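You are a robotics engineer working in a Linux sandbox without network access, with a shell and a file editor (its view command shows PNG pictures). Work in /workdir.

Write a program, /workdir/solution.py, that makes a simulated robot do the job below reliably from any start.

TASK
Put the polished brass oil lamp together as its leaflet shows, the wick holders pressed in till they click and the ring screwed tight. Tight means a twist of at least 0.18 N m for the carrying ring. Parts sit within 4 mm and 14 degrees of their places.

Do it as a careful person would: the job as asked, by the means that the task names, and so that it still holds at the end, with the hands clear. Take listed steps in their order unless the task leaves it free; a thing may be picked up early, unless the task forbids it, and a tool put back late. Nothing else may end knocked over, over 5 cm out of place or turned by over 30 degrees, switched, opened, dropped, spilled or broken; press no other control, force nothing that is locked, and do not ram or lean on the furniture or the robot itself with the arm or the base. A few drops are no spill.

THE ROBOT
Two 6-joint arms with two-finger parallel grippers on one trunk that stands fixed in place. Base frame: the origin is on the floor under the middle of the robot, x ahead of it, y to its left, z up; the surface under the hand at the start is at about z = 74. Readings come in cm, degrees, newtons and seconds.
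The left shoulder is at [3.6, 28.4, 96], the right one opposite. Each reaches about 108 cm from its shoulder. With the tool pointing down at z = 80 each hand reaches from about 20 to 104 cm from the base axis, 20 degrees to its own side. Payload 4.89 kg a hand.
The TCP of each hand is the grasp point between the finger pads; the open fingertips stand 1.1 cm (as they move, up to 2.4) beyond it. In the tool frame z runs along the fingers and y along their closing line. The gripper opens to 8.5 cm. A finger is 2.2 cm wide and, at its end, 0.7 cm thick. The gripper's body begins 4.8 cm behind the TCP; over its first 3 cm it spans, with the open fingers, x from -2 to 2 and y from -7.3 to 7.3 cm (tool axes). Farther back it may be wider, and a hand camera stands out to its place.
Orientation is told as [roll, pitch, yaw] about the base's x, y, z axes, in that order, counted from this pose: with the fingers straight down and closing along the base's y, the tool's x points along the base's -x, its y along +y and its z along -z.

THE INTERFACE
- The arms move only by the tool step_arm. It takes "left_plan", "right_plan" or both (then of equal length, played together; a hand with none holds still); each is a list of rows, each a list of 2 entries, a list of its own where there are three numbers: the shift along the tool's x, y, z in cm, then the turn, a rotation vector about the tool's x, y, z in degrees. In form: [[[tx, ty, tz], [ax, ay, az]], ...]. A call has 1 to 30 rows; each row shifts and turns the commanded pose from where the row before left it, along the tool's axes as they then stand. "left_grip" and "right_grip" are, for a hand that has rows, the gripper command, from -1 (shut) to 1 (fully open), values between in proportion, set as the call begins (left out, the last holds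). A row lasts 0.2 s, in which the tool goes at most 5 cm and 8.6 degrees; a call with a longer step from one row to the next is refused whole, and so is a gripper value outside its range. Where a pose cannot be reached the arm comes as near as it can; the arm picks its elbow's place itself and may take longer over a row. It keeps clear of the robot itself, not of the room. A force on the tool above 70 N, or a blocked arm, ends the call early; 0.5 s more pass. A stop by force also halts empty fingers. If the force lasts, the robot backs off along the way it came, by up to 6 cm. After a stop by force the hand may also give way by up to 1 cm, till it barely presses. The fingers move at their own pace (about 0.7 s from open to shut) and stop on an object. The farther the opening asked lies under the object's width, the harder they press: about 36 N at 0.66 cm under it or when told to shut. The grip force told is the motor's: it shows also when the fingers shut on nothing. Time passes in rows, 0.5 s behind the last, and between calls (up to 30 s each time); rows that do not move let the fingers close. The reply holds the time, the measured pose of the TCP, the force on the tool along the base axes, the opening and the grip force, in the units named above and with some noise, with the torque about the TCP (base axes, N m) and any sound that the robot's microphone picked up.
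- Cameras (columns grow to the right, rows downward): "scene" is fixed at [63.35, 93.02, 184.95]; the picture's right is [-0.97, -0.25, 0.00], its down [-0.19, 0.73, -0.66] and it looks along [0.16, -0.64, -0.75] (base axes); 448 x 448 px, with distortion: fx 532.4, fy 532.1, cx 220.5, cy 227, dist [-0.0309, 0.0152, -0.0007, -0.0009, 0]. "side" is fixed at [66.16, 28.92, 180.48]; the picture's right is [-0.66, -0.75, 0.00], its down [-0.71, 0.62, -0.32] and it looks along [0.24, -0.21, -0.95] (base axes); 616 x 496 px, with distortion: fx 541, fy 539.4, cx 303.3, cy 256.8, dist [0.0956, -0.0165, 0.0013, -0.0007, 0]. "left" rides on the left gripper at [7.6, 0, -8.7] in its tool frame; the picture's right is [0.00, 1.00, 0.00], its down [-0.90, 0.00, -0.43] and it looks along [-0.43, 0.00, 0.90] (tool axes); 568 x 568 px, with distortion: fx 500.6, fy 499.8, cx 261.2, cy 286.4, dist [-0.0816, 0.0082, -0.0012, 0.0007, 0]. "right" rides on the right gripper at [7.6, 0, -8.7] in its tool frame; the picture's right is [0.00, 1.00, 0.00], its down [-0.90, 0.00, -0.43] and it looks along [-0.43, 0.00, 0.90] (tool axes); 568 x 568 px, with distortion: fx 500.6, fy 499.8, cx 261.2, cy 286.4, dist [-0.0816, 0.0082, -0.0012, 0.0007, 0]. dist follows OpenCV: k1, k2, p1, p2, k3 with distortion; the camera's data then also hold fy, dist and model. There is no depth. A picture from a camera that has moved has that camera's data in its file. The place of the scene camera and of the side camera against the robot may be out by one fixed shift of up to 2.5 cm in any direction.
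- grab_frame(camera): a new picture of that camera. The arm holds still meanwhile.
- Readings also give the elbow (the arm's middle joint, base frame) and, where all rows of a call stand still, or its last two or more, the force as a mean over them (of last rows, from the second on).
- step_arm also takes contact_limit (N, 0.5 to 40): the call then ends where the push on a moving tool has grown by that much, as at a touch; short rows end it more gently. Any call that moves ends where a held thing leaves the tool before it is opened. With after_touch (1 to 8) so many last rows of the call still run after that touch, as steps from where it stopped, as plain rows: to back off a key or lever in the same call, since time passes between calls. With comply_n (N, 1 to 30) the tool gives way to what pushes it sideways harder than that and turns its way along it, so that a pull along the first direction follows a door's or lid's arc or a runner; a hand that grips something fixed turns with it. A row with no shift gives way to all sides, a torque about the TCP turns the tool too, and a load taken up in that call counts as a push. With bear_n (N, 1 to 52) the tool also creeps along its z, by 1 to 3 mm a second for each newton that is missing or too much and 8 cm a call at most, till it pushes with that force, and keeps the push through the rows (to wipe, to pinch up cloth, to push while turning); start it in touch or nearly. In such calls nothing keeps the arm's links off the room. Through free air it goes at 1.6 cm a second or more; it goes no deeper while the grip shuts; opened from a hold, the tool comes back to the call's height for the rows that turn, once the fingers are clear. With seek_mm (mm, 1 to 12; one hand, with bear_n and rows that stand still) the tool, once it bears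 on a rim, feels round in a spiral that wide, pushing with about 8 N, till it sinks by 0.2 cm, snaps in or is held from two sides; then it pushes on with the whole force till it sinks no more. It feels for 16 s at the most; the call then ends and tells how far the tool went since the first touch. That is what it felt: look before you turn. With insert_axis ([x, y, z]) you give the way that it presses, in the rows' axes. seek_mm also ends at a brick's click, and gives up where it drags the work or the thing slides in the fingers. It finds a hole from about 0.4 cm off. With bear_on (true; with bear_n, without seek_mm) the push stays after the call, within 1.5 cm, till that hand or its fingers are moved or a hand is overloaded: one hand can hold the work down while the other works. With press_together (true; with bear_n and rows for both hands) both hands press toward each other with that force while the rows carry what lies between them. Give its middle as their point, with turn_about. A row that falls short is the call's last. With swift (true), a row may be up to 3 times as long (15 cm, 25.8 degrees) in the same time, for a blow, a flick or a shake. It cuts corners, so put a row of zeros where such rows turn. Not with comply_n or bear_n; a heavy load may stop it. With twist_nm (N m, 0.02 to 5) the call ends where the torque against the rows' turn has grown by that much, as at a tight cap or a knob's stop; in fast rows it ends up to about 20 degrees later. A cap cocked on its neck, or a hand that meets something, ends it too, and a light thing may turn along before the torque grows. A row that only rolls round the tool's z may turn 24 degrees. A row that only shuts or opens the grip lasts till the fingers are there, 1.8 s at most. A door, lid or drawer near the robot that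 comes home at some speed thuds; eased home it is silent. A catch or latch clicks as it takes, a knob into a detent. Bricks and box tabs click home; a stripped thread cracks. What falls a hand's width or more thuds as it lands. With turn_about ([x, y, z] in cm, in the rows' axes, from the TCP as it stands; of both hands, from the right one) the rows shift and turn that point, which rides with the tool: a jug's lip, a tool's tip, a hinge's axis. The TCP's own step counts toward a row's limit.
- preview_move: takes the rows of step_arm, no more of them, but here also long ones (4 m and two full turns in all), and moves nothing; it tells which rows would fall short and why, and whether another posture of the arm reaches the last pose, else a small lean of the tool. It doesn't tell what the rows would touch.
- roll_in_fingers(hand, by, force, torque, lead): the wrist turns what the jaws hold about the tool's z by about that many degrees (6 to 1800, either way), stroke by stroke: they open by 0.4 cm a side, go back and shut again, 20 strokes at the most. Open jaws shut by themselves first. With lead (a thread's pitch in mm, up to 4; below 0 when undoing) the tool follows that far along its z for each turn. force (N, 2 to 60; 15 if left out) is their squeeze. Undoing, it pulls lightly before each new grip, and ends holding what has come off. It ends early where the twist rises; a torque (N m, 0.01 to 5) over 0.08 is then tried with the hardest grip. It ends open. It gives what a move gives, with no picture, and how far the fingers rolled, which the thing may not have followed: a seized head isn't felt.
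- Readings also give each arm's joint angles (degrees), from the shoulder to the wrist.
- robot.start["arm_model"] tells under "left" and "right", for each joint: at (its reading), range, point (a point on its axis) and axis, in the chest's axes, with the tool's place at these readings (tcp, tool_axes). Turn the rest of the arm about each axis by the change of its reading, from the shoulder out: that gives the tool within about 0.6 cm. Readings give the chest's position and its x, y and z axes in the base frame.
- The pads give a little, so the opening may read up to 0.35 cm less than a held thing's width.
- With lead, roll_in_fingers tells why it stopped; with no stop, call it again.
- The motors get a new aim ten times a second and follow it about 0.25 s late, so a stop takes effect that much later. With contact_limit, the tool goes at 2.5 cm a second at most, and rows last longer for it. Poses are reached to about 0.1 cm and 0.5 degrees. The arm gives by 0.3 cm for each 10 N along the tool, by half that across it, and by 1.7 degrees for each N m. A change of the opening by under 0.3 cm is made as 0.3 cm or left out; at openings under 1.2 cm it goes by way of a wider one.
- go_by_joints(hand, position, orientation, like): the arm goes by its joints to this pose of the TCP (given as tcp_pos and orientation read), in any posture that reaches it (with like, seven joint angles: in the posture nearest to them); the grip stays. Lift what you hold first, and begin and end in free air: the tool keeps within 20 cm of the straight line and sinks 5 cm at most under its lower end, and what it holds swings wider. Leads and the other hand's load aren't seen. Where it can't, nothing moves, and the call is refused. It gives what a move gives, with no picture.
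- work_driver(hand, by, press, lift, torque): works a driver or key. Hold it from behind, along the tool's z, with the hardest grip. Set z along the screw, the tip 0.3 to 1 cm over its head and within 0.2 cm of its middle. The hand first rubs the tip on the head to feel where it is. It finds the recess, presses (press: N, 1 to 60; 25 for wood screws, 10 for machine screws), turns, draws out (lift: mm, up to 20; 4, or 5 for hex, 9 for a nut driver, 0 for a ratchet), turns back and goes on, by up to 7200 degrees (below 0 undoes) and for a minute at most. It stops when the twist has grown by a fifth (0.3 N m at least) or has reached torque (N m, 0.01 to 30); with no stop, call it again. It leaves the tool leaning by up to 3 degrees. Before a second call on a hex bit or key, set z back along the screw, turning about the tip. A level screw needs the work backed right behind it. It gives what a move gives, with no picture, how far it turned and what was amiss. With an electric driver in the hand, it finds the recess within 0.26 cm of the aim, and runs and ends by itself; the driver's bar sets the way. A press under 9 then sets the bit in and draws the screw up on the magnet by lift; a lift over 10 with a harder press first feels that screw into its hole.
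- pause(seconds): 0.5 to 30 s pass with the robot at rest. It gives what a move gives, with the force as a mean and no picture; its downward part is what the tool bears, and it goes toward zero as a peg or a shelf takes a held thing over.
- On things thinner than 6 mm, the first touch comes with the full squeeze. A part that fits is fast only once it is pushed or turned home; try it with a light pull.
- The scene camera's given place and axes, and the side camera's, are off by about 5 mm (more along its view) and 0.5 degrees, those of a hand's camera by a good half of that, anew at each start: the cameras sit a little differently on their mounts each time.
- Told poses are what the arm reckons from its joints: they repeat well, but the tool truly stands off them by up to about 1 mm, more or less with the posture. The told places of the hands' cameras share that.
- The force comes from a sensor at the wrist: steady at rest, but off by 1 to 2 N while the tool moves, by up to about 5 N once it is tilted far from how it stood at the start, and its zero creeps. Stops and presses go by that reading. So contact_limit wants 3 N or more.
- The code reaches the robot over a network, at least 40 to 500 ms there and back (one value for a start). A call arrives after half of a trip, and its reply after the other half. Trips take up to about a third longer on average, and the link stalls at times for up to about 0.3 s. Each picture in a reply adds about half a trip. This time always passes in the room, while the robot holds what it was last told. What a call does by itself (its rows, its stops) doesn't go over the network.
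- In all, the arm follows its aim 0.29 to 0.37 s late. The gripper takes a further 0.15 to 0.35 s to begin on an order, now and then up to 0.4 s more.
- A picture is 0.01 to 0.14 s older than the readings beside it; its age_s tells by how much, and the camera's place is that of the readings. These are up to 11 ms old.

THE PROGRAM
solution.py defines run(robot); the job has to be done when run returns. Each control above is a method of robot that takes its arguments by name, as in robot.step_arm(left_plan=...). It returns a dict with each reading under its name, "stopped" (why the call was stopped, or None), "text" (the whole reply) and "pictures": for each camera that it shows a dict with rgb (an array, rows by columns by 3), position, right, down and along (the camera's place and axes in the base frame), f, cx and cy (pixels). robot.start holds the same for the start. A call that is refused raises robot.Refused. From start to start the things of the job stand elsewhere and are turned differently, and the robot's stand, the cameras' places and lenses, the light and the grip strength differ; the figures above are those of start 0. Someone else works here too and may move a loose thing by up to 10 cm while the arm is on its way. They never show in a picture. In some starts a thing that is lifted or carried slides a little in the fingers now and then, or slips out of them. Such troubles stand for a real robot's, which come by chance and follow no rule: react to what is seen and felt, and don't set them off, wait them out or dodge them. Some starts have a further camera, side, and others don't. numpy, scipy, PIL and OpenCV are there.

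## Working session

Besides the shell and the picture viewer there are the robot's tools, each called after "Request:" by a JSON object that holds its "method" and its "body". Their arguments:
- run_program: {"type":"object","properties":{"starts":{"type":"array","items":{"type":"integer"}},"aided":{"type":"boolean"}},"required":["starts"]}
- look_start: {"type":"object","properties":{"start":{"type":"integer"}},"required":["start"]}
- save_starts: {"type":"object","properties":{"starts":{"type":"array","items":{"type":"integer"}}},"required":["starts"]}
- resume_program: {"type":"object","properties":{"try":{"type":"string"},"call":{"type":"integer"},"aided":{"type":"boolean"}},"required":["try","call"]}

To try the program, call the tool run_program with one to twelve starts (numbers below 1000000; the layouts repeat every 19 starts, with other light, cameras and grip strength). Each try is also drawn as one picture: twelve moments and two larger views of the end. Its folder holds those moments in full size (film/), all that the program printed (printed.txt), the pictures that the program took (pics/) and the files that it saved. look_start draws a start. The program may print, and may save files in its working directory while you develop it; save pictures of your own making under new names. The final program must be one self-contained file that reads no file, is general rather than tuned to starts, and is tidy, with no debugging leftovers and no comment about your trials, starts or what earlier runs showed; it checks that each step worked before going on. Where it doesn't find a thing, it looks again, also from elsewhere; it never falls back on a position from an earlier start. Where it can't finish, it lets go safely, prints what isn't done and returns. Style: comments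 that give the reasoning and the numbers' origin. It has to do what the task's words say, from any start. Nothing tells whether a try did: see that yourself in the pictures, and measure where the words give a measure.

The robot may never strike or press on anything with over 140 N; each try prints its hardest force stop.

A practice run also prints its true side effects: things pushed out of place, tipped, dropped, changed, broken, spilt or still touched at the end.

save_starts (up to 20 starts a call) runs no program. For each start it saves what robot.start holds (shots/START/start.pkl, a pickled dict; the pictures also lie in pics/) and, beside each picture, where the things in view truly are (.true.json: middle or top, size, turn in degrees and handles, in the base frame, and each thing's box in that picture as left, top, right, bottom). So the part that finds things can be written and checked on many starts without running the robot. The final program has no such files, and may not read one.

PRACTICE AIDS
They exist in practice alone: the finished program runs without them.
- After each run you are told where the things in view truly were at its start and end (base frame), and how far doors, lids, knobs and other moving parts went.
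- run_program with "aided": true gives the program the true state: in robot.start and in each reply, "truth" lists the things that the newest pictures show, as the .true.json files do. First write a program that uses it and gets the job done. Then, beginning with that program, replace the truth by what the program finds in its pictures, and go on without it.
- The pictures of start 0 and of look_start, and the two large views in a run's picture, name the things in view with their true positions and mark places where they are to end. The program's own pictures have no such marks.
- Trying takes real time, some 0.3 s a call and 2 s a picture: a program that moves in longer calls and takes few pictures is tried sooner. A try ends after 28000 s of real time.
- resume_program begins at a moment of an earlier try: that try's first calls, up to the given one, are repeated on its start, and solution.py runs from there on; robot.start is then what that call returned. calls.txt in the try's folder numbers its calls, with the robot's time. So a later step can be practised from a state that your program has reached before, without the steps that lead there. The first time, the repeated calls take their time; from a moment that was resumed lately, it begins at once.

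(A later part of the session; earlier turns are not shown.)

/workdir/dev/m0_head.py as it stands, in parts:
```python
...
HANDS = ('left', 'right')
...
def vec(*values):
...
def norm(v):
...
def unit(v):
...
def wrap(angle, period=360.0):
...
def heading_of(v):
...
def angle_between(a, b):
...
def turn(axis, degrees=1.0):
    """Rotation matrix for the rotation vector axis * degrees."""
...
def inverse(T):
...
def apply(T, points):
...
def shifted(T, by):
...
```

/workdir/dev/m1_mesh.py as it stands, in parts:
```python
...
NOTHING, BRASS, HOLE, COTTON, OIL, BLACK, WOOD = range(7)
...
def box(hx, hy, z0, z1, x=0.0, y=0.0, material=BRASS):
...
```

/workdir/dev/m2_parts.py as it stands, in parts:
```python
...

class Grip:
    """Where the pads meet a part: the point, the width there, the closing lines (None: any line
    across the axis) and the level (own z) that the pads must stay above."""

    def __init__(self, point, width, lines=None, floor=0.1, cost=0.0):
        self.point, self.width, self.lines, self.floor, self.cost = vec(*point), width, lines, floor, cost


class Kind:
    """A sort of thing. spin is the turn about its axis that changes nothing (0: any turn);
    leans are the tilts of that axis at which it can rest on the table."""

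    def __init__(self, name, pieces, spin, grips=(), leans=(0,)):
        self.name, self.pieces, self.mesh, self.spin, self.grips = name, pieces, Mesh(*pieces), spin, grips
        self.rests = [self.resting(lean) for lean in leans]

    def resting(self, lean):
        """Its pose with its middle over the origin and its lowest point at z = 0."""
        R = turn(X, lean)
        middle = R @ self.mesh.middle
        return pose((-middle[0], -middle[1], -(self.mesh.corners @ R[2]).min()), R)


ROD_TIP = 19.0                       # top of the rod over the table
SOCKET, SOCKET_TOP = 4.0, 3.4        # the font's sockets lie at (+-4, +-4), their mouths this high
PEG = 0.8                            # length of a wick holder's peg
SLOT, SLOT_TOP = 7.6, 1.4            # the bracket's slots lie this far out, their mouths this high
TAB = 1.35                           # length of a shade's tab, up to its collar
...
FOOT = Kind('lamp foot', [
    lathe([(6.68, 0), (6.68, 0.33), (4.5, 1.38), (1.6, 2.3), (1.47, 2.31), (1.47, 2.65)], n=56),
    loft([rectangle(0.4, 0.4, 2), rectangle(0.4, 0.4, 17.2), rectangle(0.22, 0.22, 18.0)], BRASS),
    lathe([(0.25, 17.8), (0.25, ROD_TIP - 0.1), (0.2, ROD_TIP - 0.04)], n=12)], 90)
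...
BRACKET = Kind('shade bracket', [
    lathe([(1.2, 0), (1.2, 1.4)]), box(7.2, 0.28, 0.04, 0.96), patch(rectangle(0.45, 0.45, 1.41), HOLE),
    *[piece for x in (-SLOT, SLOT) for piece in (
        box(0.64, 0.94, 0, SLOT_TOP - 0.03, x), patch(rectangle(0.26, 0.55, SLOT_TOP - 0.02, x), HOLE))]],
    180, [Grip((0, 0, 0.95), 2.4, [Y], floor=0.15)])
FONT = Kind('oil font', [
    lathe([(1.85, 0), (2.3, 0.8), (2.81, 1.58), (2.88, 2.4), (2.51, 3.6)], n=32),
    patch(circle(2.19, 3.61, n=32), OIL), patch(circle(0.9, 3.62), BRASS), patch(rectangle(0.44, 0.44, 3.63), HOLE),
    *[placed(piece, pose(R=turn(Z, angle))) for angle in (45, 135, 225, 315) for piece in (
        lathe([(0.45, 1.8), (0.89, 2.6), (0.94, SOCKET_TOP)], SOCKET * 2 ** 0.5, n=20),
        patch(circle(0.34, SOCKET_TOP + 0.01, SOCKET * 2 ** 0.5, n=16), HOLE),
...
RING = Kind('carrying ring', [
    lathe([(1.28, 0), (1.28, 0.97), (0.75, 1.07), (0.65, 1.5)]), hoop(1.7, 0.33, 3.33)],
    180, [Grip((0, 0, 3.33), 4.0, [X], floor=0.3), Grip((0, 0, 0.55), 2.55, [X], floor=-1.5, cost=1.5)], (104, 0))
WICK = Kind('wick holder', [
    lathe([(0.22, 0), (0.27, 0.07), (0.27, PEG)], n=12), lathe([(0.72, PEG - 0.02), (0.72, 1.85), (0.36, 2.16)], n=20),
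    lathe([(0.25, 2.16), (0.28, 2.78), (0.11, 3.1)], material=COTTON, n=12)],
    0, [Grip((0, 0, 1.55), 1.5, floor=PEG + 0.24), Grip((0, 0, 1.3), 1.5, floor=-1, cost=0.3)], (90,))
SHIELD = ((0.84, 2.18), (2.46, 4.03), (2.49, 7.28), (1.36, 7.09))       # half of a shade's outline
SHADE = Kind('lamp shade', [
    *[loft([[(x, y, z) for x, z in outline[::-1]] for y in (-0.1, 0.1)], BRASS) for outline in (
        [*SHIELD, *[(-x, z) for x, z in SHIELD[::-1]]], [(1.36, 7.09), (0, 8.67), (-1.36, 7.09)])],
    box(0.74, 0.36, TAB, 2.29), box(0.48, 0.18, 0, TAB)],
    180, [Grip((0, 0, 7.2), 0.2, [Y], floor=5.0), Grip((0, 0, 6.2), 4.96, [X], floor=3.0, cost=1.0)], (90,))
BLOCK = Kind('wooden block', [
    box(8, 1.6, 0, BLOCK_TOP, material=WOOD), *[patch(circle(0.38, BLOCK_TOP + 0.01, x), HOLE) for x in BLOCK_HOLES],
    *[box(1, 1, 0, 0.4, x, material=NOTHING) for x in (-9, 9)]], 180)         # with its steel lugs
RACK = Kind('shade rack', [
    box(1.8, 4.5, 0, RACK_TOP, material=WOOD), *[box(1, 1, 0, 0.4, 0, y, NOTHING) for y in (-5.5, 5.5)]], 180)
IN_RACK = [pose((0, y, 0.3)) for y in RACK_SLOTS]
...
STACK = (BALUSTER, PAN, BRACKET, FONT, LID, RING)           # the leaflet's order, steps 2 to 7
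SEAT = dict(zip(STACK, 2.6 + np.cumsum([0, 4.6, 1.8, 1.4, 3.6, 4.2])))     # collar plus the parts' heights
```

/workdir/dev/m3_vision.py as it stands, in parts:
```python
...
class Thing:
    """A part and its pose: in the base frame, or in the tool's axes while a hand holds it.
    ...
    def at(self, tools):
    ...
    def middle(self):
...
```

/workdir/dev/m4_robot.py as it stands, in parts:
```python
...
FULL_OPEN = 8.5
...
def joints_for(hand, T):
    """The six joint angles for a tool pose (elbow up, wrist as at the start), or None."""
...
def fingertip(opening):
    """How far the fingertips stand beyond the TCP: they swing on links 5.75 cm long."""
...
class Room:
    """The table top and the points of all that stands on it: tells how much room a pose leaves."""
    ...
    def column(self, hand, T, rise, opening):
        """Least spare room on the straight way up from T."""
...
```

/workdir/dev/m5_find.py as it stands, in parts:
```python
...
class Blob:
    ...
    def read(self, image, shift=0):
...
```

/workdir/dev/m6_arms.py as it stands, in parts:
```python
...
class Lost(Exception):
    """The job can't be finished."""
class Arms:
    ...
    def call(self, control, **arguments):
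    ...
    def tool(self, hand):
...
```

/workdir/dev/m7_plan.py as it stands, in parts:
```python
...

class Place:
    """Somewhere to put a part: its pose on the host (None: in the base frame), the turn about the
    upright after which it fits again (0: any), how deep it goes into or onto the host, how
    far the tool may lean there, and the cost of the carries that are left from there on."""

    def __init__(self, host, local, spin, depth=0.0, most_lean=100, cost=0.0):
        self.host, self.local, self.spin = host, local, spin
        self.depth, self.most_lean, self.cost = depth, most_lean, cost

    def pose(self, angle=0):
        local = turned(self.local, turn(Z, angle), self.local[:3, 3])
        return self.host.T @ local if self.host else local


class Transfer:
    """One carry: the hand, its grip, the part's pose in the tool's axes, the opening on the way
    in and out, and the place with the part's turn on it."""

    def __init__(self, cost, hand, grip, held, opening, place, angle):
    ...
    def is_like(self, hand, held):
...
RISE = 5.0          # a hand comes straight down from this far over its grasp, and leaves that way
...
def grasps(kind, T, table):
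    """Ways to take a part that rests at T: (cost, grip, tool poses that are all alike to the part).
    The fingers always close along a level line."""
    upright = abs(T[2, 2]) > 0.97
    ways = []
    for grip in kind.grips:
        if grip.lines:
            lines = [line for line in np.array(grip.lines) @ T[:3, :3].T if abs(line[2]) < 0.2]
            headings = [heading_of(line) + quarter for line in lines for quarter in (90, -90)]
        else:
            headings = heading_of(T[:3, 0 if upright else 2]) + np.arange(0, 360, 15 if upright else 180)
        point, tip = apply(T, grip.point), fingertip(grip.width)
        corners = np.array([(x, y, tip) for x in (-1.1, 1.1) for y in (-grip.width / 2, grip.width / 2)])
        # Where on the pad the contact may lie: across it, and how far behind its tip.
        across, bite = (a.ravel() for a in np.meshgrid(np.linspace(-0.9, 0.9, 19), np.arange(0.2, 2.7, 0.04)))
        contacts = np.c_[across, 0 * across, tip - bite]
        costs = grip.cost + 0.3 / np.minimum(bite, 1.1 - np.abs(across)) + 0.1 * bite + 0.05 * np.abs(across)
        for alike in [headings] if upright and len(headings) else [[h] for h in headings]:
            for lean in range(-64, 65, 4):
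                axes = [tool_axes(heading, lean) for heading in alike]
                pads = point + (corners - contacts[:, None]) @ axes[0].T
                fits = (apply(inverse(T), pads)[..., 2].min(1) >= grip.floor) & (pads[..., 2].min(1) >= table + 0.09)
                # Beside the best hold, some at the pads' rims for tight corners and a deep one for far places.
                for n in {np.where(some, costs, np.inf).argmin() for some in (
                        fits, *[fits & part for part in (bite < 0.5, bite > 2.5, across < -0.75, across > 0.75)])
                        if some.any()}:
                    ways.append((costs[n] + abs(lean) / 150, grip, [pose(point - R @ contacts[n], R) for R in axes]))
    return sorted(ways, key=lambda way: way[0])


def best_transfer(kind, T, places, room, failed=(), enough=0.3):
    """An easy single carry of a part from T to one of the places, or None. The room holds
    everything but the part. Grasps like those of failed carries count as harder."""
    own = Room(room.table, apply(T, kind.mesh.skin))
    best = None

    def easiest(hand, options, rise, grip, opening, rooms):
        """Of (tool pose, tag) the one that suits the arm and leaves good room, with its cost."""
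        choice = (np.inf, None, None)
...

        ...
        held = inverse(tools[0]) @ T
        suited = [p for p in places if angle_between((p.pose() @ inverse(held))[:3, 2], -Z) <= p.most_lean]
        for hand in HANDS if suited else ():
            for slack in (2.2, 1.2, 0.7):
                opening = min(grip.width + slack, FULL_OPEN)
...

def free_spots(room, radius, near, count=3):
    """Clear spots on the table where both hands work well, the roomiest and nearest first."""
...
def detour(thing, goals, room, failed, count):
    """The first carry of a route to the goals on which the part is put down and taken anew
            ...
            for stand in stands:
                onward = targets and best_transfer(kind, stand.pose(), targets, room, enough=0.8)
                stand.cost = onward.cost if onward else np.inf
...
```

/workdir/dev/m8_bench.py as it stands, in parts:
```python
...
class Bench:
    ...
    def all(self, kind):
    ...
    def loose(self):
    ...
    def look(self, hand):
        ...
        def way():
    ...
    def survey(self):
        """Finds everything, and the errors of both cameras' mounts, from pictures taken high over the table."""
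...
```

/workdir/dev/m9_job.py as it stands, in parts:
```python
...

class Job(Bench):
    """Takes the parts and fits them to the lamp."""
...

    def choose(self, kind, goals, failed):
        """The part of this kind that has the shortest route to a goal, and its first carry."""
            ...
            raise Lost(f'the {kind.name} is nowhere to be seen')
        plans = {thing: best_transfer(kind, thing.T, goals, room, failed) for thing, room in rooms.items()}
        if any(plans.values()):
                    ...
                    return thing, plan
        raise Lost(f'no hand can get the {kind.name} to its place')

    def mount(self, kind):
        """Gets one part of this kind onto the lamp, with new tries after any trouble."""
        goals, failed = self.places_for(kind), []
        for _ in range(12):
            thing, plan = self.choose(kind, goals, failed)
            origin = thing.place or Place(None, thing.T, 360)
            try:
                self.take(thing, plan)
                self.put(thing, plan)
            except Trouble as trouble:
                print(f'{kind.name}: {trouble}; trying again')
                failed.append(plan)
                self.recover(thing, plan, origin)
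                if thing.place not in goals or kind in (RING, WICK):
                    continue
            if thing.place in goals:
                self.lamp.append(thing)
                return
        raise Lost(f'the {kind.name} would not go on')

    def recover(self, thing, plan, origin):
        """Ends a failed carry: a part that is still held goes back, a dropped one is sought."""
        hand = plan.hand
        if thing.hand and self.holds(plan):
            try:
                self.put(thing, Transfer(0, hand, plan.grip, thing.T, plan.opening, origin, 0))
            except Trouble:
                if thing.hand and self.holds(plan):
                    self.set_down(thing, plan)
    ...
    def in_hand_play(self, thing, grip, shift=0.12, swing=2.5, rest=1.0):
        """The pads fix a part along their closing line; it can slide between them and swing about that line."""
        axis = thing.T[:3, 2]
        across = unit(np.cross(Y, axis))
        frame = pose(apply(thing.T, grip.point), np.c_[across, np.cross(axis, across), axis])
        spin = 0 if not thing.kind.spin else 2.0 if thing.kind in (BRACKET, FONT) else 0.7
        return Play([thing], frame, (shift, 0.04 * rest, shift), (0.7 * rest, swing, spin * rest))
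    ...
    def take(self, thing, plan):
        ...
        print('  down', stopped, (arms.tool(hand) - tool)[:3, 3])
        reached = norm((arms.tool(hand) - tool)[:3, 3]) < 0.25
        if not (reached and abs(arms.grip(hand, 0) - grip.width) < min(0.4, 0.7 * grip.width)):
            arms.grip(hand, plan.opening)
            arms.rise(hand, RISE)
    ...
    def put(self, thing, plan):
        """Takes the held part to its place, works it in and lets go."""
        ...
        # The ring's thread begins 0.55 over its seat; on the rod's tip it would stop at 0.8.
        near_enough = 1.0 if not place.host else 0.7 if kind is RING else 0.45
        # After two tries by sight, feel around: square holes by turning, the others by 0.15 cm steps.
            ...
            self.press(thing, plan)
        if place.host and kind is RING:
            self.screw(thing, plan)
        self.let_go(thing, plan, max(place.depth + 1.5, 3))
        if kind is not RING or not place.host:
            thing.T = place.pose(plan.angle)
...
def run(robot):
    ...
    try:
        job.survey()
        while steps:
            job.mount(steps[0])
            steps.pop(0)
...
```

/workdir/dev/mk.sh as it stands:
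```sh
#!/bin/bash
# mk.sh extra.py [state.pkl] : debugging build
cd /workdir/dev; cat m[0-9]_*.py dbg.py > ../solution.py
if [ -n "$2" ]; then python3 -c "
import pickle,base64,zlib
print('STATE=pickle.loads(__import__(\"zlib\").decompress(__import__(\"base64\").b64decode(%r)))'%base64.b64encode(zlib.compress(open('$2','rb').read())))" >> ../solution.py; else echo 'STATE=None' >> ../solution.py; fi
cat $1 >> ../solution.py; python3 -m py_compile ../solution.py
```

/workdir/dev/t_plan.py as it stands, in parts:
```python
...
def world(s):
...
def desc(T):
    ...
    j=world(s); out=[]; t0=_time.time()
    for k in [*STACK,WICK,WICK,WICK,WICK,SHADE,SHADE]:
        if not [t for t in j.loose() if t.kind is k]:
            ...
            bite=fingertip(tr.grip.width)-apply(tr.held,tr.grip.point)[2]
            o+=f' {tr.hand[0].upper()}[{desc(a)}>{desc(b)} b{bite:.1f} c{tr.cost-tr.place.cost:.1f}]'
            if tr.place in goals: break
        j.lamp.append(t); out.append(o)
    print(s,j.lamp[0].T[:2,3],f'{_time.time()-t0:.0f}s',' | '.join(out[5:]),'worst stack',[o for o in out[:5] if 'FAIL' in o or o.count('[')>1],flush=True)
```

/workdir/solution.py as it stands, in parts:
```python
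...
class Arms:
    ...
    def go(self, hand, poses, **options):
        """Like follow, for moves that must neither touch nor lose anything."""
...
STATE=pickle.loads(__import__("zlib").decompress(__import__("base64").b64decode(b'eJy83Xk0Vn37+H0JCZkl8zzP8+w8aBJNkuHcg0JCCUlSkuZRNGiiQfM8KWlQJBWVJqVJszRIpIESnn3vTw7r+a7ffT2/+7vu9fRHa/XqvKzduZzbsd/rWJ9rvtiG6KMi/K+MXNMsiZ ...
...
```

View /workdir/tmp/a.png

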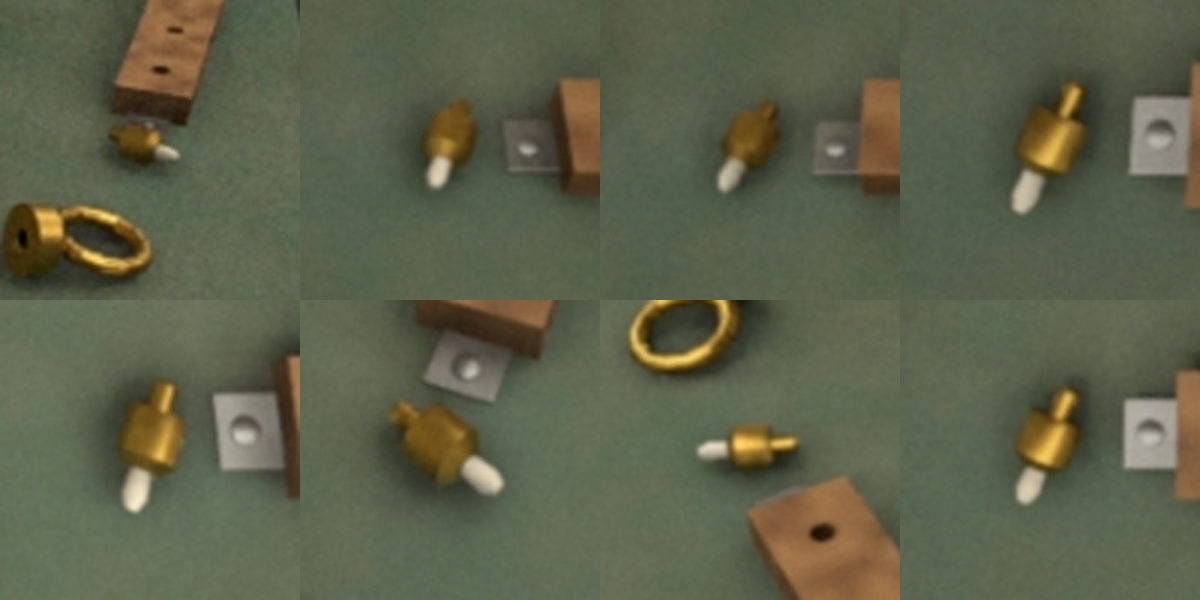

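```bash
cd /workdir/dev; python3 - <<'E'
s=open('m2_parts.py').read()
old=s[s.index("class Grip"):s.index("class Kind")]
new='''class Grip:
    """Where the pads meet a part: the point, the width there, the closing lines (None: any line
    across the axis) and the level (own z) that the pads must stay above. In a rough grip the
    part may turn, so it only serves to move it to a better spot on the table."""

    def __init__(self, point, width, lines=None, floor=0.1, cost=0.0, rough=False):
        self.point, self.width, self.lines, self.floor = vec(*point), width, lines, floor
        self.cost, self.rough = cost, rough


def slanted(*angles):
    """Closing lines that lie aslant on a lying part, whose own x is level."""
    return [turn(Y, sign * angle) @ X for angle in angles for sign in (1, -1)]


'''
s=s.replace(old,new)
s=s.replace("180, [Grip((0, 0, 3.33), 4.0, [X], floor=0.3), Grip((0, 0, 0.55), 2.55, [X], floor=-1.5, cost=1.5)], (104, 0))",
"""180, [Grip((0, 0, 3.33), 4.0, [X], floor=0.3), Grip((0, 0, 0.55), 2.55, [X], floor=-2, cost=1.5),
          Grip((0, 0, 3.33), 4.0, slanted(20, 35), floor=-2, cost=1.5, rough=True)], (104, 0))""")
s=s.replace("0, [Grip((0, 0, 1.55), 1.5, floor=PEG + 0.24), Grip((0, 0, 1.3), 1.5, floor=-1, cost=0.3)], (90,))",
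"""0, [Grip((0, 0, 1.55), 1.5, floor=PEG + 0.24), Grip((0, 0, 1.3), 1.5, floor=-2, cost=0.3),
        Grip((0, 0, 1.35), 1.8, slanted(20), floor=-2, cost=1.5, rough=True),
        Grip((0, 0, 1.45), 2.4, slanted(40), floor=-2, cost=2.5, rough=True),
        Grip((0, 0, 1.55), 3.1, [Z] + slanted(75), floor=-2, cost=3.5, rough=True)], (90,))""")
s=s.replace("*[box(1, 1, 0, 0.4, x, material=NOTHING) for x in (-9, 9)]], 180)         # with its steel lugs","*[piece for x in (-8.85, 8.85) for piece in lug(x, 0)]], 180)")
s=s.replace("*[box(1, 1, 0, 0.4, 0, y, NOTHING) for y in (-5.5, 5.5)]], 180)","*[piece for y in (-5.35, 5.35) for piece in lug(0, y)]], 180)")
s=s.replace('''ROD_TIP = 19.0''','''def lug(x, y):
    """The steel plate and screw by which block and rack are fixed to the table."""
    return [box(0.9, 0.9, 0, 0.2, x, y, NOTHING), box(0.35, 0.35, 0.2, 0.45, x, y, NOTHING)]


ROD_TIP = 19.0''')
open('m2_parts.py','w').write(s)
s=open('m7_plan.py').read()
s=s.replace('''        suited = [p for p in places if angle_between((p.pose() @ inverse(held))[:3, 2], -Z) <= p.most_lean]
''','''        suited = [p for p in places if angle_between((p.pose() @ inverse(held))[:3, 2], -Z) <= p.most_lean
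                  and not (grip.rough and abs(p.pose()[2, 2] - T[2, 2]) > 0.05)]
''')
s=s.replace('''    for grip in kind.grips:
        if grip.lines:''','''    for grip in kind.grips:
        if grip.lines:''')
open('m7_plan.py','w').write(s)
s=open('m9_job.py').read()
s=s.replace('''        axis = thing.T[:3, 2]
        across = unit(np.cross(Y, axis))
        frame = pose(apply(thing.T, grip.point), np.c_[across, np.cross(axis, across), axis])
''','''        across = unit(np.cross(Y, thing.T[:3, 2]) + 1e-3 * X)
        frame = pose(apply(thing.T, grip.point), np.c_[across, Y, np.cross(across, Y)])
''')
s=s.replace('''        if not (reached and abs(arms.grip(hand, 0) - grip.width) < min(0.4, 0.7 * grip.width)):''','''        if not (reached and abs(arms.grip(hand, 0) - grip.width) < grip.width * 0.55 if grip.rough else 0.4):''')
s=s.replace('''        reached = norm((arms.tool(hand) - tool)[:3, 3]) < 0.25
        if not (reached and abs(arms.grip(hand, 0) - grip.width) < grip.width * 0.55 if grip.rough else 0.4):''','''        reached = norm((arms.tool(hand) - tool)[:3, 3]) < 0.25
        allowed = 0.55 * grip.width if grip.rough or grip.width < 0.7 else 0.4
        if not reached or abs(arms.grip(hand, 0) - grip.width) > allowed:''')
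open('m9_job.py','w').write(s)
E
python3 /tmp/a.py >/dev/null 2>&1
cat > /tmp/a.py <<'E'
__name__='x'
exec(open('/workdir/dev/t_plan.py').read())
for s in (0,2,8,10,11,17):
    j=world(s)
    print(s,[(t.middle.round()) for t in j.all(RING)])
    for k in STACK[:5]:
        for t in j.all(k): t.T=j.lamp[0].T@pose((0,0,SEAT[k]))
    j.things.append(Thing(RING,j.lamp[0].T@pose((0,0,SEAT[RING])))); j.lamp.append(j.things[-1])
    for t in j.loose():
        if t.kind in (WICK,RING):
            room=j.room([t]); own=Room(74,apply(t.T,t.kind.mesh.skin)); ok=[];reach=[]
            for cost,grip,tools in grasps(t.kind,t.T,74):
                for h in HANDS:
                    T=tools[0]
                    if joints_for(h,T) is not None and joints_for(h,shifted(T,5*Z)) is not None:
                        reach.append(h[0]+desc(T))
                        if min(r.column(h,T,5,grip.width+.7) for r in (own,room))>=0: ok.append(f'{t.kind.grips.index(grip)}'+h[0]+desc(T))
            ok=list(dict.fromkeys(ok)); reach=list(dict.fromkeys(reach))
            near=min((norm(apply(o.T,o.kind.mesh.skin)-t.middle).min(),o.kind.name) for o in j.things if o is not t)
            if len([o for o in ok if o[0] in '01'])<12: print(s,j.lamp[0].T[:2,3],t.kind.name,t.middle.round(),round(heading_of(t.T[:3,2])),'near',round(near[0],1),near[1],'reach',len(reach),'ok',len(ok),ok[:14])
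E
python3 /tmp/a.py
```

```text
0 [array([ 78., -24.,  75.])]
0 [86.  5.] wick holder [88. -6. 75.] 154 near 4.5 lamp foot reach 452 ok 82 ['1rh154 l4', '1rh-26 l-4', '2rh134 l8', '2rh-46 l-12', '2rh134 l12', '2rh134 l4', '2rh-46 l-8', '3rh114 l8', '3rh-66 l-8', '3rh-66 l-12', '3rh114 l12', '3rh-66 l-16', '3rh114 l16', '3rh-66 l-20']
2 [array([74.,  0., 75.])]
2 [81. 15.] wick holder [96. 10. 75.] 146 near 9.0 lamp foot reach 212 ok 22 ['3lh-74 l32', '3lh106 l-32', '3lh-74 l36', '3lh106 l-36', '3lh-74 l40', '3lh106 l-40', '3lh-74 l44', '3lh106 l-44', '3lh-74 l48', '3lh106 l-48', '4rh41 l32', '4rh-139 l-32', '4rh-124 l-36', '4rh56 l36']
8 [array([ 71., -31.,  75.])]
8 [81. 10.] wick holder [93.  8. 75.] 2 near 5.3 lamp foot reach 295 ok 0 []
10 [array([68., -2., 75.])]
10 [86. 15.] wick holder [99.  9. 75.] 17 near 7.5 lamp foot reach 144 ok 0 []
11 [array([74.,  0., 75.])]
11 [86.  5.] wick holder [100.   0.  75.] -60 near 8.2 lamp foot reach 96 ok 2 ['4rh45 l32', '4rh-135 l-32']
17 [array([ 73., -22.,  75.])]
17 [81.  5.] wick holder [ 84. -41.  75.] 0 near 2.4 shade rack reach 413 ok 214 ['0rh0 l36', '0rh0 l40', '0rh0 l44', '0rh0 l48', '0rh0 l52', '1rh0 l32', '1rh0 l36', '1rh0 l40', '1rh0 l44', '1rh0 l48', '1rh0 l52', '2rh-160 l-16', '2rh20 l16', '2rh-160 l-20']
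```

```bash
cd /workdir/dev; sed -i 's/^    for k in STACK\[:5\]:/    for k in STACK[:0]:/; s/^    j.things.append(Thing(RING.*$//' /tmp/a.py; python3 /tmp/a.py
```

```text
0 [array([ 78., -24.,  75.])]
2 [array([74.,  0., 75.])]
2 [81. 15.] wick holder [96. 10. 75.] 146 near 7.7 oil font reach 212 ok 57 ['0lh146 l-8', '0lh-34 l8', '1lh-34 l8', '1lh146 l-8', '2lh-14 l8', '2lh-54 l32', '2lh126 l-32', '2lh-54 l36', '2lh126 l-36', '2lh-54 l40', '2lh126 l-40', '2lh-54 l44', '2lh126 l-44', '2lh-54 l8']
8 [array([ 71., -31.,  75.])]
8 [81. 10.] wick holder [93.  8. 75.] 2 near 5.3 lamp foot reach 295 ok 125 ['0lh2 l8', '0lh-178 l-8', '1lh2 l4', '1lh-178 l-4', '1lh2 l8', '1lh-178 l-8', '1lh-178 l-12', '1lh2 l12', '2lh-158 l-4', '2lh22 l4', '2lh-18 l4', '2lh-158 l-8', '2lh22 l8', '2lh-158 l-12']
10 [array([68., -2., 75.])]
11 [array([74.,  0., 75.])]
17 [array([ 73., -22.,  75.])]
17 [81.  5.] wick holder [ 84. -41.  75.] 0 near 2.4 shade rack reach 413 ok 214 ['0rh0 l36', '0rh0 l40', '0rh0 l44', '0rh0 l48', '0rh0 l52', '1rh0 l32', '1rh0 l36', '1rh0 l40', '1rh0 l44', '1rh0 l48', '1rh0 l52', '2rh-160 l-16', '2rh20 l16', '2rh-160 l-20']
```

```bash
cd /workdir/dev; python3 - <<'E'
s=open('m7_plan.py').read()
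old=s[s.index("def best_transfer"):s.index("def free_spots")]
new='''def easiest(hand, tools, rise, width, opening, rooms):
    """Of these tool poses the one that suits the arm and leaves good room, shut and on the
    way up with the fingers open: its cost (infinite if there is none) and its number."""
    choice = (np.inf, 0)
    for cost, n in sorted((strain(hand, tool), n) for n, tool in enumerate(tools)):
        if cost >= choice[0]:
            break
        spare = rooms[-1].spare(hand, tools[n], width)
        for room in rooms:
            spare = min(spare, room.column(hand, tools[n], rise, opening)) if spare >= 0 else spare
        if spare >= 0:
            choice = min(choice, (cost + 0.6 * max(0.6 - spare, 0) + strain(hand, shifted(tools[n], rise * Z)) / 2, n))
    return choice


def easiest_take(hand, grip, tools, rooms):
    """Cost, tool pose and opening for one of these like grasps, as wide open as there is room; or None."""
    for slack in (2.2, 1.2, 0.7):
        opening = min(grip.width + slack, FULL_OPEN)
        cost, n = easiest(hand, tools, RISE, grip.width, opening, rooms)
        if cost < np.inf:
            return cost + 0.6 / slack, tools[n], opening
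    return None


def is_handy(kind, T, room):
    """Whether there is a fair choice of firm grasps for a part at T."""
    rooms = (Room(room.table, apply(T, kind.mesh.skin)), room)
    takes = (easiest_take(hand, grip, tools, rooms)
             for _, grip, tools in grasps(kind, T, room.table) if not grip.rough for hand in HANDS)
    return len(list(itertools.islice(filter(None, takes), 8))) == 8


def best_transfer(kind, T, places, room, failed=(), enough=0.3):
    """An easy single carry of a part from T to one of the places, or None. The room holds
    everything but the part. Grasps like those of failed carries count as harder."""
    rooms = (Room(room.table, apply(T, kind.mesh.skin)), room)
    best = None
    for cost, grip, tools in grasps(kind, T, room.table):
        if best and cost + enough + min(place.cost for place in places) >= best.cost:
            break
        held = inverse(tools[0]) @ T
        suited = [p for p in places if angle_between((p.pose() @ inverse(held))[:3, 2], -Z) <= p.most_lean
                  and not (grip.rough and abs(p.pose()[2, 2] - T[2, 2]) > 0.05)]
        for hand in HANDS if suited else ():
            take = easiest_take(hand, grip, tools, rooms)
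            if not take:
                continue
            taking, tool, opening = take
            held = inverse(tool) @ T
            taking += cost + 0.7 * sum(other.is_like(hand, held) for other in failed)
            for place in suited:
                if not best or taking + place.cost < best.cost:
                    angles = range(0, 360, place.spin or 15)
                    putting, n = easiest(hand, [place.pose(angle) @ inverse(held) for angle in angles],
                                         place.depth + 1.5, grip.width, opening, (room,))
                    if taking + putting + place.cost < (best.cost if best else np.inf):
                        best = Transfer(taking + putting + place.cost, hand, grip, held, opening, place, angles[n])
    return best


'''
s=s.replace(old,new).replace("failed=(), enough=0.3","failed=(), enough=0.6").replace("enough=0.8","enough=1.1")
open('m7_plan.py','w').write(s)

s=open('m9_job.py').read()
old=s[s.index("class Job"):s.index("    def choose")]
new='''ORDER = (*STACK, WICK, SHADE)


def sockets(font):
    return [Place(font, pose((x, y, SOCKET_TOP - PEG)), 0, PEG) for x in (-SOCKET, SOCKET) for y in (-SOCKET, SOCKET)]


class Job(Bench):
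    """Takes the parts and fits them to the lamp."""

    def places_for(self, kind):
        """Where the next part of this kind may go."""
        if kind in STACK:
            # The ring is screwed on by the wrist's last joint, so the tool has to point straight down.
            spin, most_lean = (0, 1) if kind is RING else (kind.spin, 75)
            return [Place(self.lamp[0], pose((0, 0, SEAT[kind])), spin, ROD_TIP - SEAT[kind], most_lean)]
        places = sockets(self.all(FONT)[0]) if kind is WICK else [
            Place(self.all(BRACKET)[0], pose((x, 0, SLOT_TOP - TAB), turn(Z, 90)), 180, TAB) for x in (-SLOT, SLOT)]
        free = [p for p in places if all(norm(t.T[:3, 3] - p.pose()[:3, 3]) > 1.5 for t in self.lamp)]
        # The far sockets come first: a hand reaches them over the near ones.
        return [max(free, key=lambda p: p.pose()[0, 3])] if kind is WICK else free

    def shadowed(self):
        """A part that the lamp will have put out of reach when its turn comes, with a carry to a
        better spot; or None."""
        built = {kind: Thing(kind, self.lamp[0].T @ pose((0, 0, SEAT[kind]))) for kind in STACK}
        for thing in self.loose():
            earlier = [kind for kind in STACK if ORDER.index(kind) < ORDER.index(thing.kind)]
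            room = self.room([thing] + [t for t in self.things if t.kind in earlier],
                             [apply(built[kind].T, kind.mesh.skin) for kind in earlier])
            if earlier and not thing.place and not is_handy(thing.kind, thing.T, room):
                goals = sockets(built[FONT]) if thing.kind is WICK else self.places_for(thing.kind)
                plan = detour(thing, goals, self.room([thing]), (), 1)
                if plan:
                    return thing, plan
        return None

    def make_ready(self):
        """Moves such parts out while only the foot stands in the way."""
        for _ in range(5):
            move = self.shadowed()
            if not move:
                break
            self.carry(*move)

'''
s=s.replace(old,new)
old=s[s.index("    def mount"):s.index("    def recover")]
new='''    def mount(self, kind):
        """Gets one part of this kind onto the lamp, with new tries after any trouble."""
        goals, failed = self.places_for(kind), []
        for _ in range(12):
            thing, plan = self.choose(kind, goals, failed)
            if not self.carry(thing, plan):
                failed.append(plan)
                # Ring and wick holders aren't fast by having slid into their places.
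                if kind in (RING, WICK):
                    continue
            if thing.place in goals:
                self.lamp.append(thing)
                return
        raise Lost(f'the {kind.name} would not go on')

    def carry(self, thing, plan):
        """Takes a part and puts it in its next place. Tells whether that went as planned."""
        origin = thing.place or Place(None, thing.T, 360)
        try:
            self.take(thing, plan)
            self.put(thing, plan)
            return True
        except Trouble as trouble:
            print(f'{thing.kind.name}: {trouble}')
            self.recover(thing, plan, origin)
            return False

'''
s=s.replace(old,new).replace("        job.survey()\n","        job.survey()\n        job.make_ready()\n")
open('m9_job.py','w').write(s)
s=open('t_plan.py').read()
s=s.replace("    for k in [*STACK,WICK,","""    pre=''
    for _ in range(5):
        m=j.shadowed()
        if not m: break
        t,tr=m; a=t.T@inverse(tr.held); pre+=f'EARLY {t.kind.name} {t.middle.round()} g{t.kind.grips.index(tr.grip)} {tr.hand[0]}{desc(a)}'; t.T=tr.place.pose(tr.angle); pre+=f'->{t.middle.round()} '
    pre+=f'({_time.time()-t0:.0f}s)'
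    for k in [*STACK,WICK,""").replace("' | '.join(out[5:])","pre,' | '.join(out[5:10])").replace("o+=f' {tr.hand[0].upper()}[","o+=f' {tr.hand[0].upper()}{k.grips.index(tr.grip)}[").replace("for o in out[:5]","for o in out[:5]+out[10:]")
open('t_plan.py','w').write(s)
E
(python3 t_plan.py 0 1 2 3 8 9 10 11 12 > /tmp/p1.txt 2>&1 &  python3 t_plan.py 4 5 6 7 13 14 15 16 17 18 > /tmp/p2.txt 2>&1; wait); cat /tmp/p1.txt /tmp/p2.txt | tr -d "'"
```

```text
0 [86.  5.] 62s EARLY wick holder [88. -6. 75.] g0 rh-26 l8->[68. 28. 75.] (12s) ring: R0[h23 l-0>h30 l-0 b0.6 c0.9] L0[h30 l-48>h-30 l56 b0.4 c1.7] L0[h-30 l0>h-15 l0 b2.5 c1.5] | lder: L0[h57 l-12>h-45 l78 b0.2 c2.4] | lder: R0[h119 l-12>h45 l78 b0.2 c2.6] | lder: L0[h-101 l-8>h-15 l82 b0.3 c2.1] | lder: L0[h-150 l-8>h-15 l82 b0.3 c2.2] worst stack []
1 [81.  5.] 30s (2s) ring: L0[h-18 l40>h30 l-64 b0.4 c1.8] L0[h30 l0>h-15 l0 b1.1 c0.8] | lder: R0[h87 l-12>h45 l78 b0.2 c2.4] | lder: L0[h-65 l-8>h-45 l82 b0.4 c1.9] | lder: R0[h153 l-8>h15 l82 b0.3 c2.2] | lder: R0[h43 l20>h0 l20 b0.5 c1.5] R0[h0 l-8>h30 l82 b0.3 c1.8] worst stack []
2 [81. 15.] 35s EARLY wick holder [96. 10. 75.] g0 lh-34 l8->[ 68. -30.  75.] (10s) ring: L0[h-158 l-52>h0 l52 b0.4 c2.1] L0[h0 l0>h-15 l0 b1.1 c1.3] | lder: L0[h90 l-8>h-45 l82 b0.4 c3.3] | lder: R0[h150 l-12>h60 l78 b0.2 c2.6] | lder: L0[h-110 l-4>h75 l-94 b0.5 c3.4] | lder: L0[h-174 l8>h-150 l-82 b0.4 c6.1] worst stack []
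3 [81. 10.] 56s (2s) ring: L0[h-22 l0>h0 l-0 b0.6 c0.9] L0[h0 l-48>h0 l56 b0.4 c1.5] L0[h0 l0>h-15 l0 b1.1 c0.7] | lder: R0[h-15 l-12>h45 l78 b0.2 c2.2] | lder: L0[h91 l-8>h-45 l82 b0.4 c2.4] | lder: R0[h98 l-8>h30 l82 b0.3 c2.0] | lder: R0[h88 l-8>h30 l82 b0.3 c2.4] worst stack []
8 [81. 10.] 57s EARLY wick holder [93.  8. 75.] g0 lh2 l8->[68. 16. 75.] (14s) ring: R0[h-131 l-52>h-30 l52 b0.4 c2.3] L0[h-30 l0>h-15 l0 b1.1 c0.7] | lder: R0[h158 l-12>h45 l78 b0.2 c2.6] | lder: L0[h0 l0>h0 l0 b0.5 c1.0] L0[h0 l-8>h-45 l82 b0.4 c1.9] | lder: R0[h151 l-8>h30 l82 b0.3 c2.5] | lder: R0[h-143 l16>h0 l16 b0.5 c1.7] R0[h0 l-8>h30 l82 b0.3 c1.8] worst stack []
9 [81.  5.] 31s (2s) ring: L0[h70 l-52>h0 l52 b0.4 c1.8] L0[h0 l0>h-15 l0 b1.1 c0.7] | lder: R0[h-128 l-12>h45 l78 b0.2 c2.6] | lder: L0[h-109 l-8>h-45 l82 b0.4 c2.0] | lder: L0[h-12 l-8>h-15 l82 b0.3 c2.1] | lder: R0[h37 l-0>h0 l0 b0.5 c1.1] R0[h0 l-8>h30 l82 b0.3 c1.8] worst stack []
10 [86. 15.] 74s EARLY wick holder [99.  9. 75.] g0 lh17 l44->[82.  2. 75.] (14s) ring: R1[h82 l0>h60 l-0 b1.1 c2.8] L0[h60 l-48>h0 l56 b0.4 c1.8] L0[h0 l0>h-15 l0 b1.1 c0.7] | lder: L0[h35 l-8>h-45 l82 b0.4 c2.3] | lder: R0[h-77 l-12>h60 l78 b0.2 c2.5] | lder: R0[h-156 l-8>h30 l82 b0.3 c2.3] | lder: R0[h0 l4>h-60 l4 b0.5 c1.3] R0[h-60 l-8>h60 l82 b0.4 c2.0] worst stack []
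11 [86.  5.] 35s EARLY wick holder [100.   0.  75.] g0 lh-60 l48->[68.  8. 75.] (13s) ring: L0[h-142 l-48>h0 l56 b0.4 c2.0] L0[h0 l0>h-15 l0 b2.5 c1.5] | lder: R0[h68 l-12>h45 l78 b0.2 c2.4] | lder: L0[h-30 l-8>h-45 l82 b0.4 c1.8] | lder: R0[h-105 l-8>h15 l82 b0.3 c2.1] | lder: R0[h158 l-8>h30 l82 b0.3 c2.4] worst stack []
12 [81.  5.] 26s (2s) ring: R0[h-89 l-48>h30 l56 b0.4 c2.0] L0[h30 l0>h-15 l0 b1.1 c0.8] | lder: L0[h-43 l-8>h-45 l82 b0.4 c1.8] | lder: R0[h50 l-12>h45 l78 b0.2 c2.4] | lder: R0[h109 l-12>h30 l78 b0.2 c2.4] | lder: L1[h77 l-36>h0 l-36 b0.4 c2.4] L0[h0 l-8>h-15 l82 b0.3 c1.8] worst stack []
4 [81. 15.] 23s (2s) ring: L0[h-71 l44>h0 l-60 b0.4 c1.7] L0[h0 l0>h-15 l0 b1.1 c0.7] | lder: R0[h-14 l-12>h60 l78 b0.2 c2.3] | lder: L0[h-158 l-12>h-45 l78 b0.2 c2.9] | lder: R0[h-61 l-8>h0 l82 b0.4 c2.0] | lder: R0[h-120 l-12>h30 l78 b0.2 c2.6] worst stack []
5 [81. 10.] 80s (2s) ring: L0[h62 l12>h0 l12 b0.5 c1.3] L0[h0 l-48>h0 l56 b0.4 c1.5] L0[h0 l0>h-15 l0 b1.1 c0.7] | lder: R0[h136 l-12>h45 l78 b0.2 c2.5] | lder: R0[h24 l4>h60 l4 b0.4 c1.4] L0[h-120 l-12>h-45 l78 b0.2 c2.6] | lder: R0[h128 l-8>h30 l82 b0.3 c2.1] | lder: R0[h-13 l-8>h0 l82 b0.4 c2.2] worst stack []
6 [81.  5.] 49s (2s) ring: R0[h49 l44>h0 l44 b0.4 c1.8] L0[h0 l-48>h0 l56 b0.4 c1.5] L0[h0 l0>h-15 l0 b1.1 c0.7] | lder: L0[h-17 l-8>h-45 l82 b0.4 c1.8] | lder: R0[h31 l-12>h45 l78 b0.2 c2.2] | lder: L0[h-52 l-8>h15 l82 b0.4 c1.8] | lder: R0[h-91 l-8>h15 l82 b0.3 c2.1] worst stack []
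7 [81. 10.] 44s (3s) ring: R0[h-84 l-48>h-30 l56 b0.4 c2.0] L0[h-30 l0>h-15 l0 b0.3 c2.0] | lder: L0[h127 l-12>h-45 l78 b0.2 c2.7] | lder: R0[h135 l-12>h45 l78 b0.2 c2.6] | lder: L0[h-90 l48>h0 l48 b0.4 c2.6] L0[h0 l-8>h15 l82 b0.4 c1.8] | lder: R1[h158 l-40>h-60 l-40 b0.4 c2.8] R0[h-60 l-8>h30 l82 b0.3 c2.0] worst stack []
13 [81. 15.] 37s (2s) ring: L0[h26 l40>h30 l-64 b0.4 c1.8] L0[h30 l0>h-15 l0 b1.1 c0.8] | lder: R0[h-60 l-12>h60 l78 b0.2 c2.3] | lder: L0[h133 l-12>h-45 l78 b0.2 c3.0] | lder: R0[h21 l12>h165 l-78 b0.2 c3.6] | lder: R1[h5 l-0>h-120 l0 b0.6 c1.6] R0[h60 l-8>h0 l82 b0.4 c1.9] worst stack []
14 [86.  5.] 62s (2s) ring: L0[h-38 l0>h-60 l-0 b0.6 c1.0] L0[h-60 l-48>h-30 l56 b0.4 c1.7] L0[h-30 l0>h-15 l0 b2.5 c1.5] | lder: L0[h-77 l-12>h-45 l78 b0.2 c2.4] | lder: R0[h-4 l12>h-120 l-78 b0.2 c3.6] | lder: R1[h40 l4>h150 l4 b0.6 c1.7] L0[h-30 l-8>h-15 l82 b0.3 c1.8] | lder: R1[h34 l44>h60 l44 b0.4 c2.1] L0[h-120 l-8>h-15 l82 b0.3 c2.1] worst stack []
15 [81. 20.] 50s (2s) ring: R0[h118 l40>h-30 l-64 b0.4 c2.0] L0[h-30 l0>h0 l0 b0.3 c2.0] | lder: R0[h-25 l12>h-120 l-78 b0.2 c5.2] | lder: L1[h-33 l12>h30 l12 b0.5 c1.8] L0[h-150 l-12>h-45 l78 b0.2 c3.2] | lder: R0[h-80 l-4>h0 l-4 b0.4 c1.8] R0[h0 l-8>h60 l82 b0.4 c2.0] | lder: R0[h18 l16>h120 l16 b0.5 c1.6] R0[h120 l-8>h0 l82 b0.4 c2.1] worst stack []
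16 [81. 10.] 24s (2s) ring: L0[h23 l-48>h0 l56 b0.4 c1.7] L0[h0 l0>h-15 l0 b1.1 c0.7] | lder: R0[h86 l-12>h45 l78 b0.2 c2.4] | lder: L0[h172 l-8>h-45 l82 b0.4 c3.2] | lder: R0[h28 l-8>h30 l82 b0.3 c1.8] | lder: L0[h175 l-12>h-15 l78 b0.2 c3.1] worst stack []
17 [81.  5.] 56s (2s) ring: R1[h57 l-0>h60 l0 b1.1 c2.5] R0[h-120 l-52>h0 l52 b0.4 c2.1] R1[h0 l0>h30 l0 b0.3 c3.7] | lder: L0[h-78 l-12>h-45 l78 b0.2 c2.4] | lder: R0[h132 l-12>h45 l78 b0.2 c2.6] | lder: L0[h-127 l-8>h15 l82 b0.4 c2.0] | lder: R0[h0 l40>h0 l40 b0.4 c1.8] R0[h0 l-8>h15 l82 b0.3 c1.8] worst stack []
18 [86.  5.] 30s (2s) ring: R0[h13 l48>h-180 l-56 b0.4 c2.1] L0[h0 l0>h-15 l0 b2.5 c1.5] | lder: R0[h104 l-12>h45 l78 b0.2 c2.5] | lder: L0[h-64 l-8>h-45 l82 b0.4 c1.9] | lder: R0[h156 l-8>h15 l82 b0.3 c2.4] | lder: R0[h38 l16>h0 l16 b0.5 c1.3] L0[h0 l-8>h-15 l82 b0.3 c1.8] worst stack []
```

```bash
cd /workdir/dev; python3 - <<'E'
s=open('m7_plan.py').read()
old=s[s.index("class Place"):s.index("    def pose(self, angle")]
new='''class Place:
    """Somewhere to put a part: its pose on the host (None: in the base frame), the turn about the
    upright after which it fits again (0: any), and how deep it goes into or onto the host."""

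    def __init__(self, host, local, spin, depth=0.0, screwed=False):
        self.host, self.local, self.spin, self.depth, self.screwed = host, local, spin, depth, screwed
        self.cost = 0.0                        # of the carries that are left from here on

    def suits(self, grip, T, held):
        """Whether a part that rests at T may be brought here in this grip."""
        if self.screwed:
            # The wrist's last joint does the screwing, so the tool has to be in line with the thread.
            bite = fingertip(grip.width) - apply(held, grip.point)[2]
            return grip.cost == 0 and held[2, 2] < -0.999 and norm(held[:2, 3]) < 0.15 and bite > 0.8
        lean = angle_between((self.pose() @ inverse(held))[:3, 2], -Z)
        return lean < 100 and not (grip.rough and abs(self.pose()[2, 2] - T[2, 2]) > 0.05)

'''
s=s.replace(old,new)
old=s[s.index("        held = inverse(tools[0]) @ T\n        suited"):s.index("        for hand in HANDS if suited")]
s=s.replace(old,"        suited = [place for place in places if place.suits(grip, T, inverse(tools[0]) @ T)]\n")
open('m7_plan.py','w').write(s)
s=open('m9_job.py').read()
old=s[s.index("            # The ring is screwed on by"):s.index("        places = sockets(")]
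s=s.replace(old,"""            spin = 0 if kind is RING else kind.spin
            return [Place(self.lamp[0], pose((0, 0, SEAT[kind])), spin, ROD_TIP - SEAT[kind], kind is RING)]
""")
old=s[s.index("        plans = {thing: best_transfer"):s.index("        raise Lost(f'no hand")]
s=s.replace(old,"""        direct = [(thing, best_transfer(kind, thing.T, goals, room, failed)) for thing, room in rooms.items()]
        best = min((pair for pair in direct if pair[1]), key=lambda pair: pair[1].cost, default=None)
        # Over a cost of 4 the arm is near its limits, and it pays to put the part down on the way.
        for count in () if best and best[1].cost < 4 else (1,) if best else (1, 2):
            for thing, room in rooms.items():
                plan = detour(thing, goals, room, failed, count)
                if plan and (not best or plan.cost < best[1].cost + 0.5):
                    return thing, plan
        if best:
            return best
""")
s=s.replace("if place.host and kind is RING:","if place.screwed:").replace("0.7 if kind is RING else","0.7 if place.screwed else").replace("if kind is not RING or not place.host:","if not place.screwed:")
open('m9_job.py','w').write(s)
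E
cat > dbg.py <<'E'
import pickle, os, time as _t, builtins
np.set_printoptions(precision=2,suppress=True,linewidth=220,legacy='1.25')
class DBG:
    n=0; looks=[]
    @staticmethod
    def desc(T):
        h=heading_of(T[:3,1])-90; z=turn(Z,-h)@T[:3,2]
        return f'h{wrap(h):.0f} l{np.degrees(np.arctan2(z[0],-z[2])):.0f}'
    @staticmethod
    def state(b):
        pl=lambda p:p and p.host in b.things and (b.things.index(p.host),p.local,p.spin,p.depth,p.screwed)
        return dict(things=[(t.kind.name,t.T,t.hand,pl(t.place)) for t in b.things],lamp=[b.things.index(t) for t in b.lamp if t in b.things],mounts={h:m.T for h,m in b.mounts.items()},table=b.table,call=DBG.n)
    @staticmethod
    def save(name):
        pickle.dump(dict(DBG.state(DBG.b),leaflet=DBG.b.leaflet),open(f'state_{DBG.n}.pkl','wb')); print(f'  == state {name} at call {DBG.n}')
    @staticmethod
    def load(b,st):
        KN={k.name:k for k in (FOOT,*STACK,WICK,SHADE,BLOCK,RACK)}
        b.things=[]
        for name,T,hand,extra in st['things']:
            t=Thing(KN[name],np.array(T)); t.hand=hand; b.things.append(t)
        for t,(name,T,hand,p) in zip(b.things,st['things']):
            if p: t.place=Place(b.things[p[0]],*p[1:])
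        b.lamp=[b.things[i] for i in st['lamp']]; b.table=st['table']; b.leaflet=np.array(st.get('leaflet',np.zeros((0,3)))); DBG.n=st['call']
        for h in HANDS: b.mounts[h].T=np.array(st['mounts'][h])
    @staticmethod
    def attach(b):
        DBG.b=b; DBG.n=0; call=b.arms.call; look=b.look; log=open('log.txt','w'); lk=open('looks.pkl','wb')
        def call2(control,**a):
            try: r=call(control,**a)
            except Trouble as e: builtins.print('REFUSED',e,file=log,flush=True); raise
            DBG.n+=1
            if control!='grab_frame':
                h='left' if 'left_plan' in a or a.get('hand')=='left' else 'right'
                extra=[l for l in r['text'].splitlines() if not l.startswith(('left_','right_','time','chest','stopped','left joints','right joints'))]
                st=(r['stopped'] or '').replace('the force on the tool changed by as much as was asked; the commanded pose now lies on the row\'s line, as far along as the tool got','TOUCH')
                builtins.print(DBG.n,r['time'],h[0].upper(),len(a.get(h+'_plan',[])),{k.replace(h+'_',''):(round(v,2) if isinstance(v,float) else v) for k,v in a.items() if not k.endswith('plan')} or '',r[h+'_tcp_pos'],DBG.desc(b.arms.tool(h)),'F',r.get(h+'_mean force',r[h+'_force']),r[h+'_moment'],r[h+'_opening'],st[:200],extra or '',file=log,flush=True)
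            else:
                out=[]; tools={h:b.arms.tool(h) for h in HANDS}; DBG.truth=r.get('truth')
                tr=r.get('truth') or []
                for q in (tr['things'] if isinstance(tr,dict) else tr) if b.things else []:
                    mine=[(apply(t.at(tools),t.kind.mesh.middle)-q['centre'],t) for t in b.things if t.kind.name==q['name']]
                    if mine:
                        d,t=min(mine,key=lambda m:norm(m[0])); dt=angle_between(t.at(tools)[:3,2],Z)-q['tilt']
                        if t.hand or norm(d)>.35 or abs(dt)>5: out.append(f"{'HELD' if t.hand else 'OFF'} {q['name']} {d} tilt {dt:+.0f}"+('' if norm(d)<.35 else f" true {q['centre']} t{q['tilt']} y{q['yaw']}"))
                    else: out.append(f"UNKNOWN {q['name']} {q['centre']} t{q['tilt']} y{q['yaw']}")
                builtins.print(DBG.n,'picture',a['camera'],out or '',file=log,flush=True)
            return r
        def look2(hand):
            v=look(hand)
            pickle.dump(dict(DBG.state(b),hand=hand,tools=v.tools,openings={h:b.arms.opening(h) for h in HANDS},truth=DBG.truth),lk); lk.flush()
            return v
        b.arms.call=call2; b.look=look2
        def p2(*a,**k):
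            if not str(a[0]).startswith('  '): builtins.print(DBG.n,*a)
            builtins.print('#',*a,file=log,flush=True)
        globals()['print']=p2


E
cat > e5.py <<'E'
_Job=Job
class Job(_Job):
    def __init__(s,robot):
        super().__init__(robot); DBG.attach(s); s.skip=[]
    def survey(s):
        if STATE: DBG.load(s,STATE); s.skip=[t.kind for t in s.lamp[1:]]
        else: super().survey(); DBG.save('survey')
    def make_ready(s):
        if not s.skip: super().make_ready()
    def mount(s,kind):
        if kind in s.skip: s.skip.remove(kind); return
        super().mount(kind); DBG.save(kind.name)
        if len(s.lamp)==13: print('all on, t =',s.arms.reply['time'])
    def carry(s,t,plan):
        print('  CARRY',t.kind.name,plan.hand,'grip',t.kind.grips.index(plan.grip),DBG.desc(t.T@inverse(plan.held)),'>',DBG.desc(plan.place.pose(plan.angle)@inverse(plan.held)),round(plan.cost,1),t.middle,plan.place.pose()[:3,3])
        return super().carry(t,plan)
E
./mk.sh e5.py
```

```text
(no output)
```

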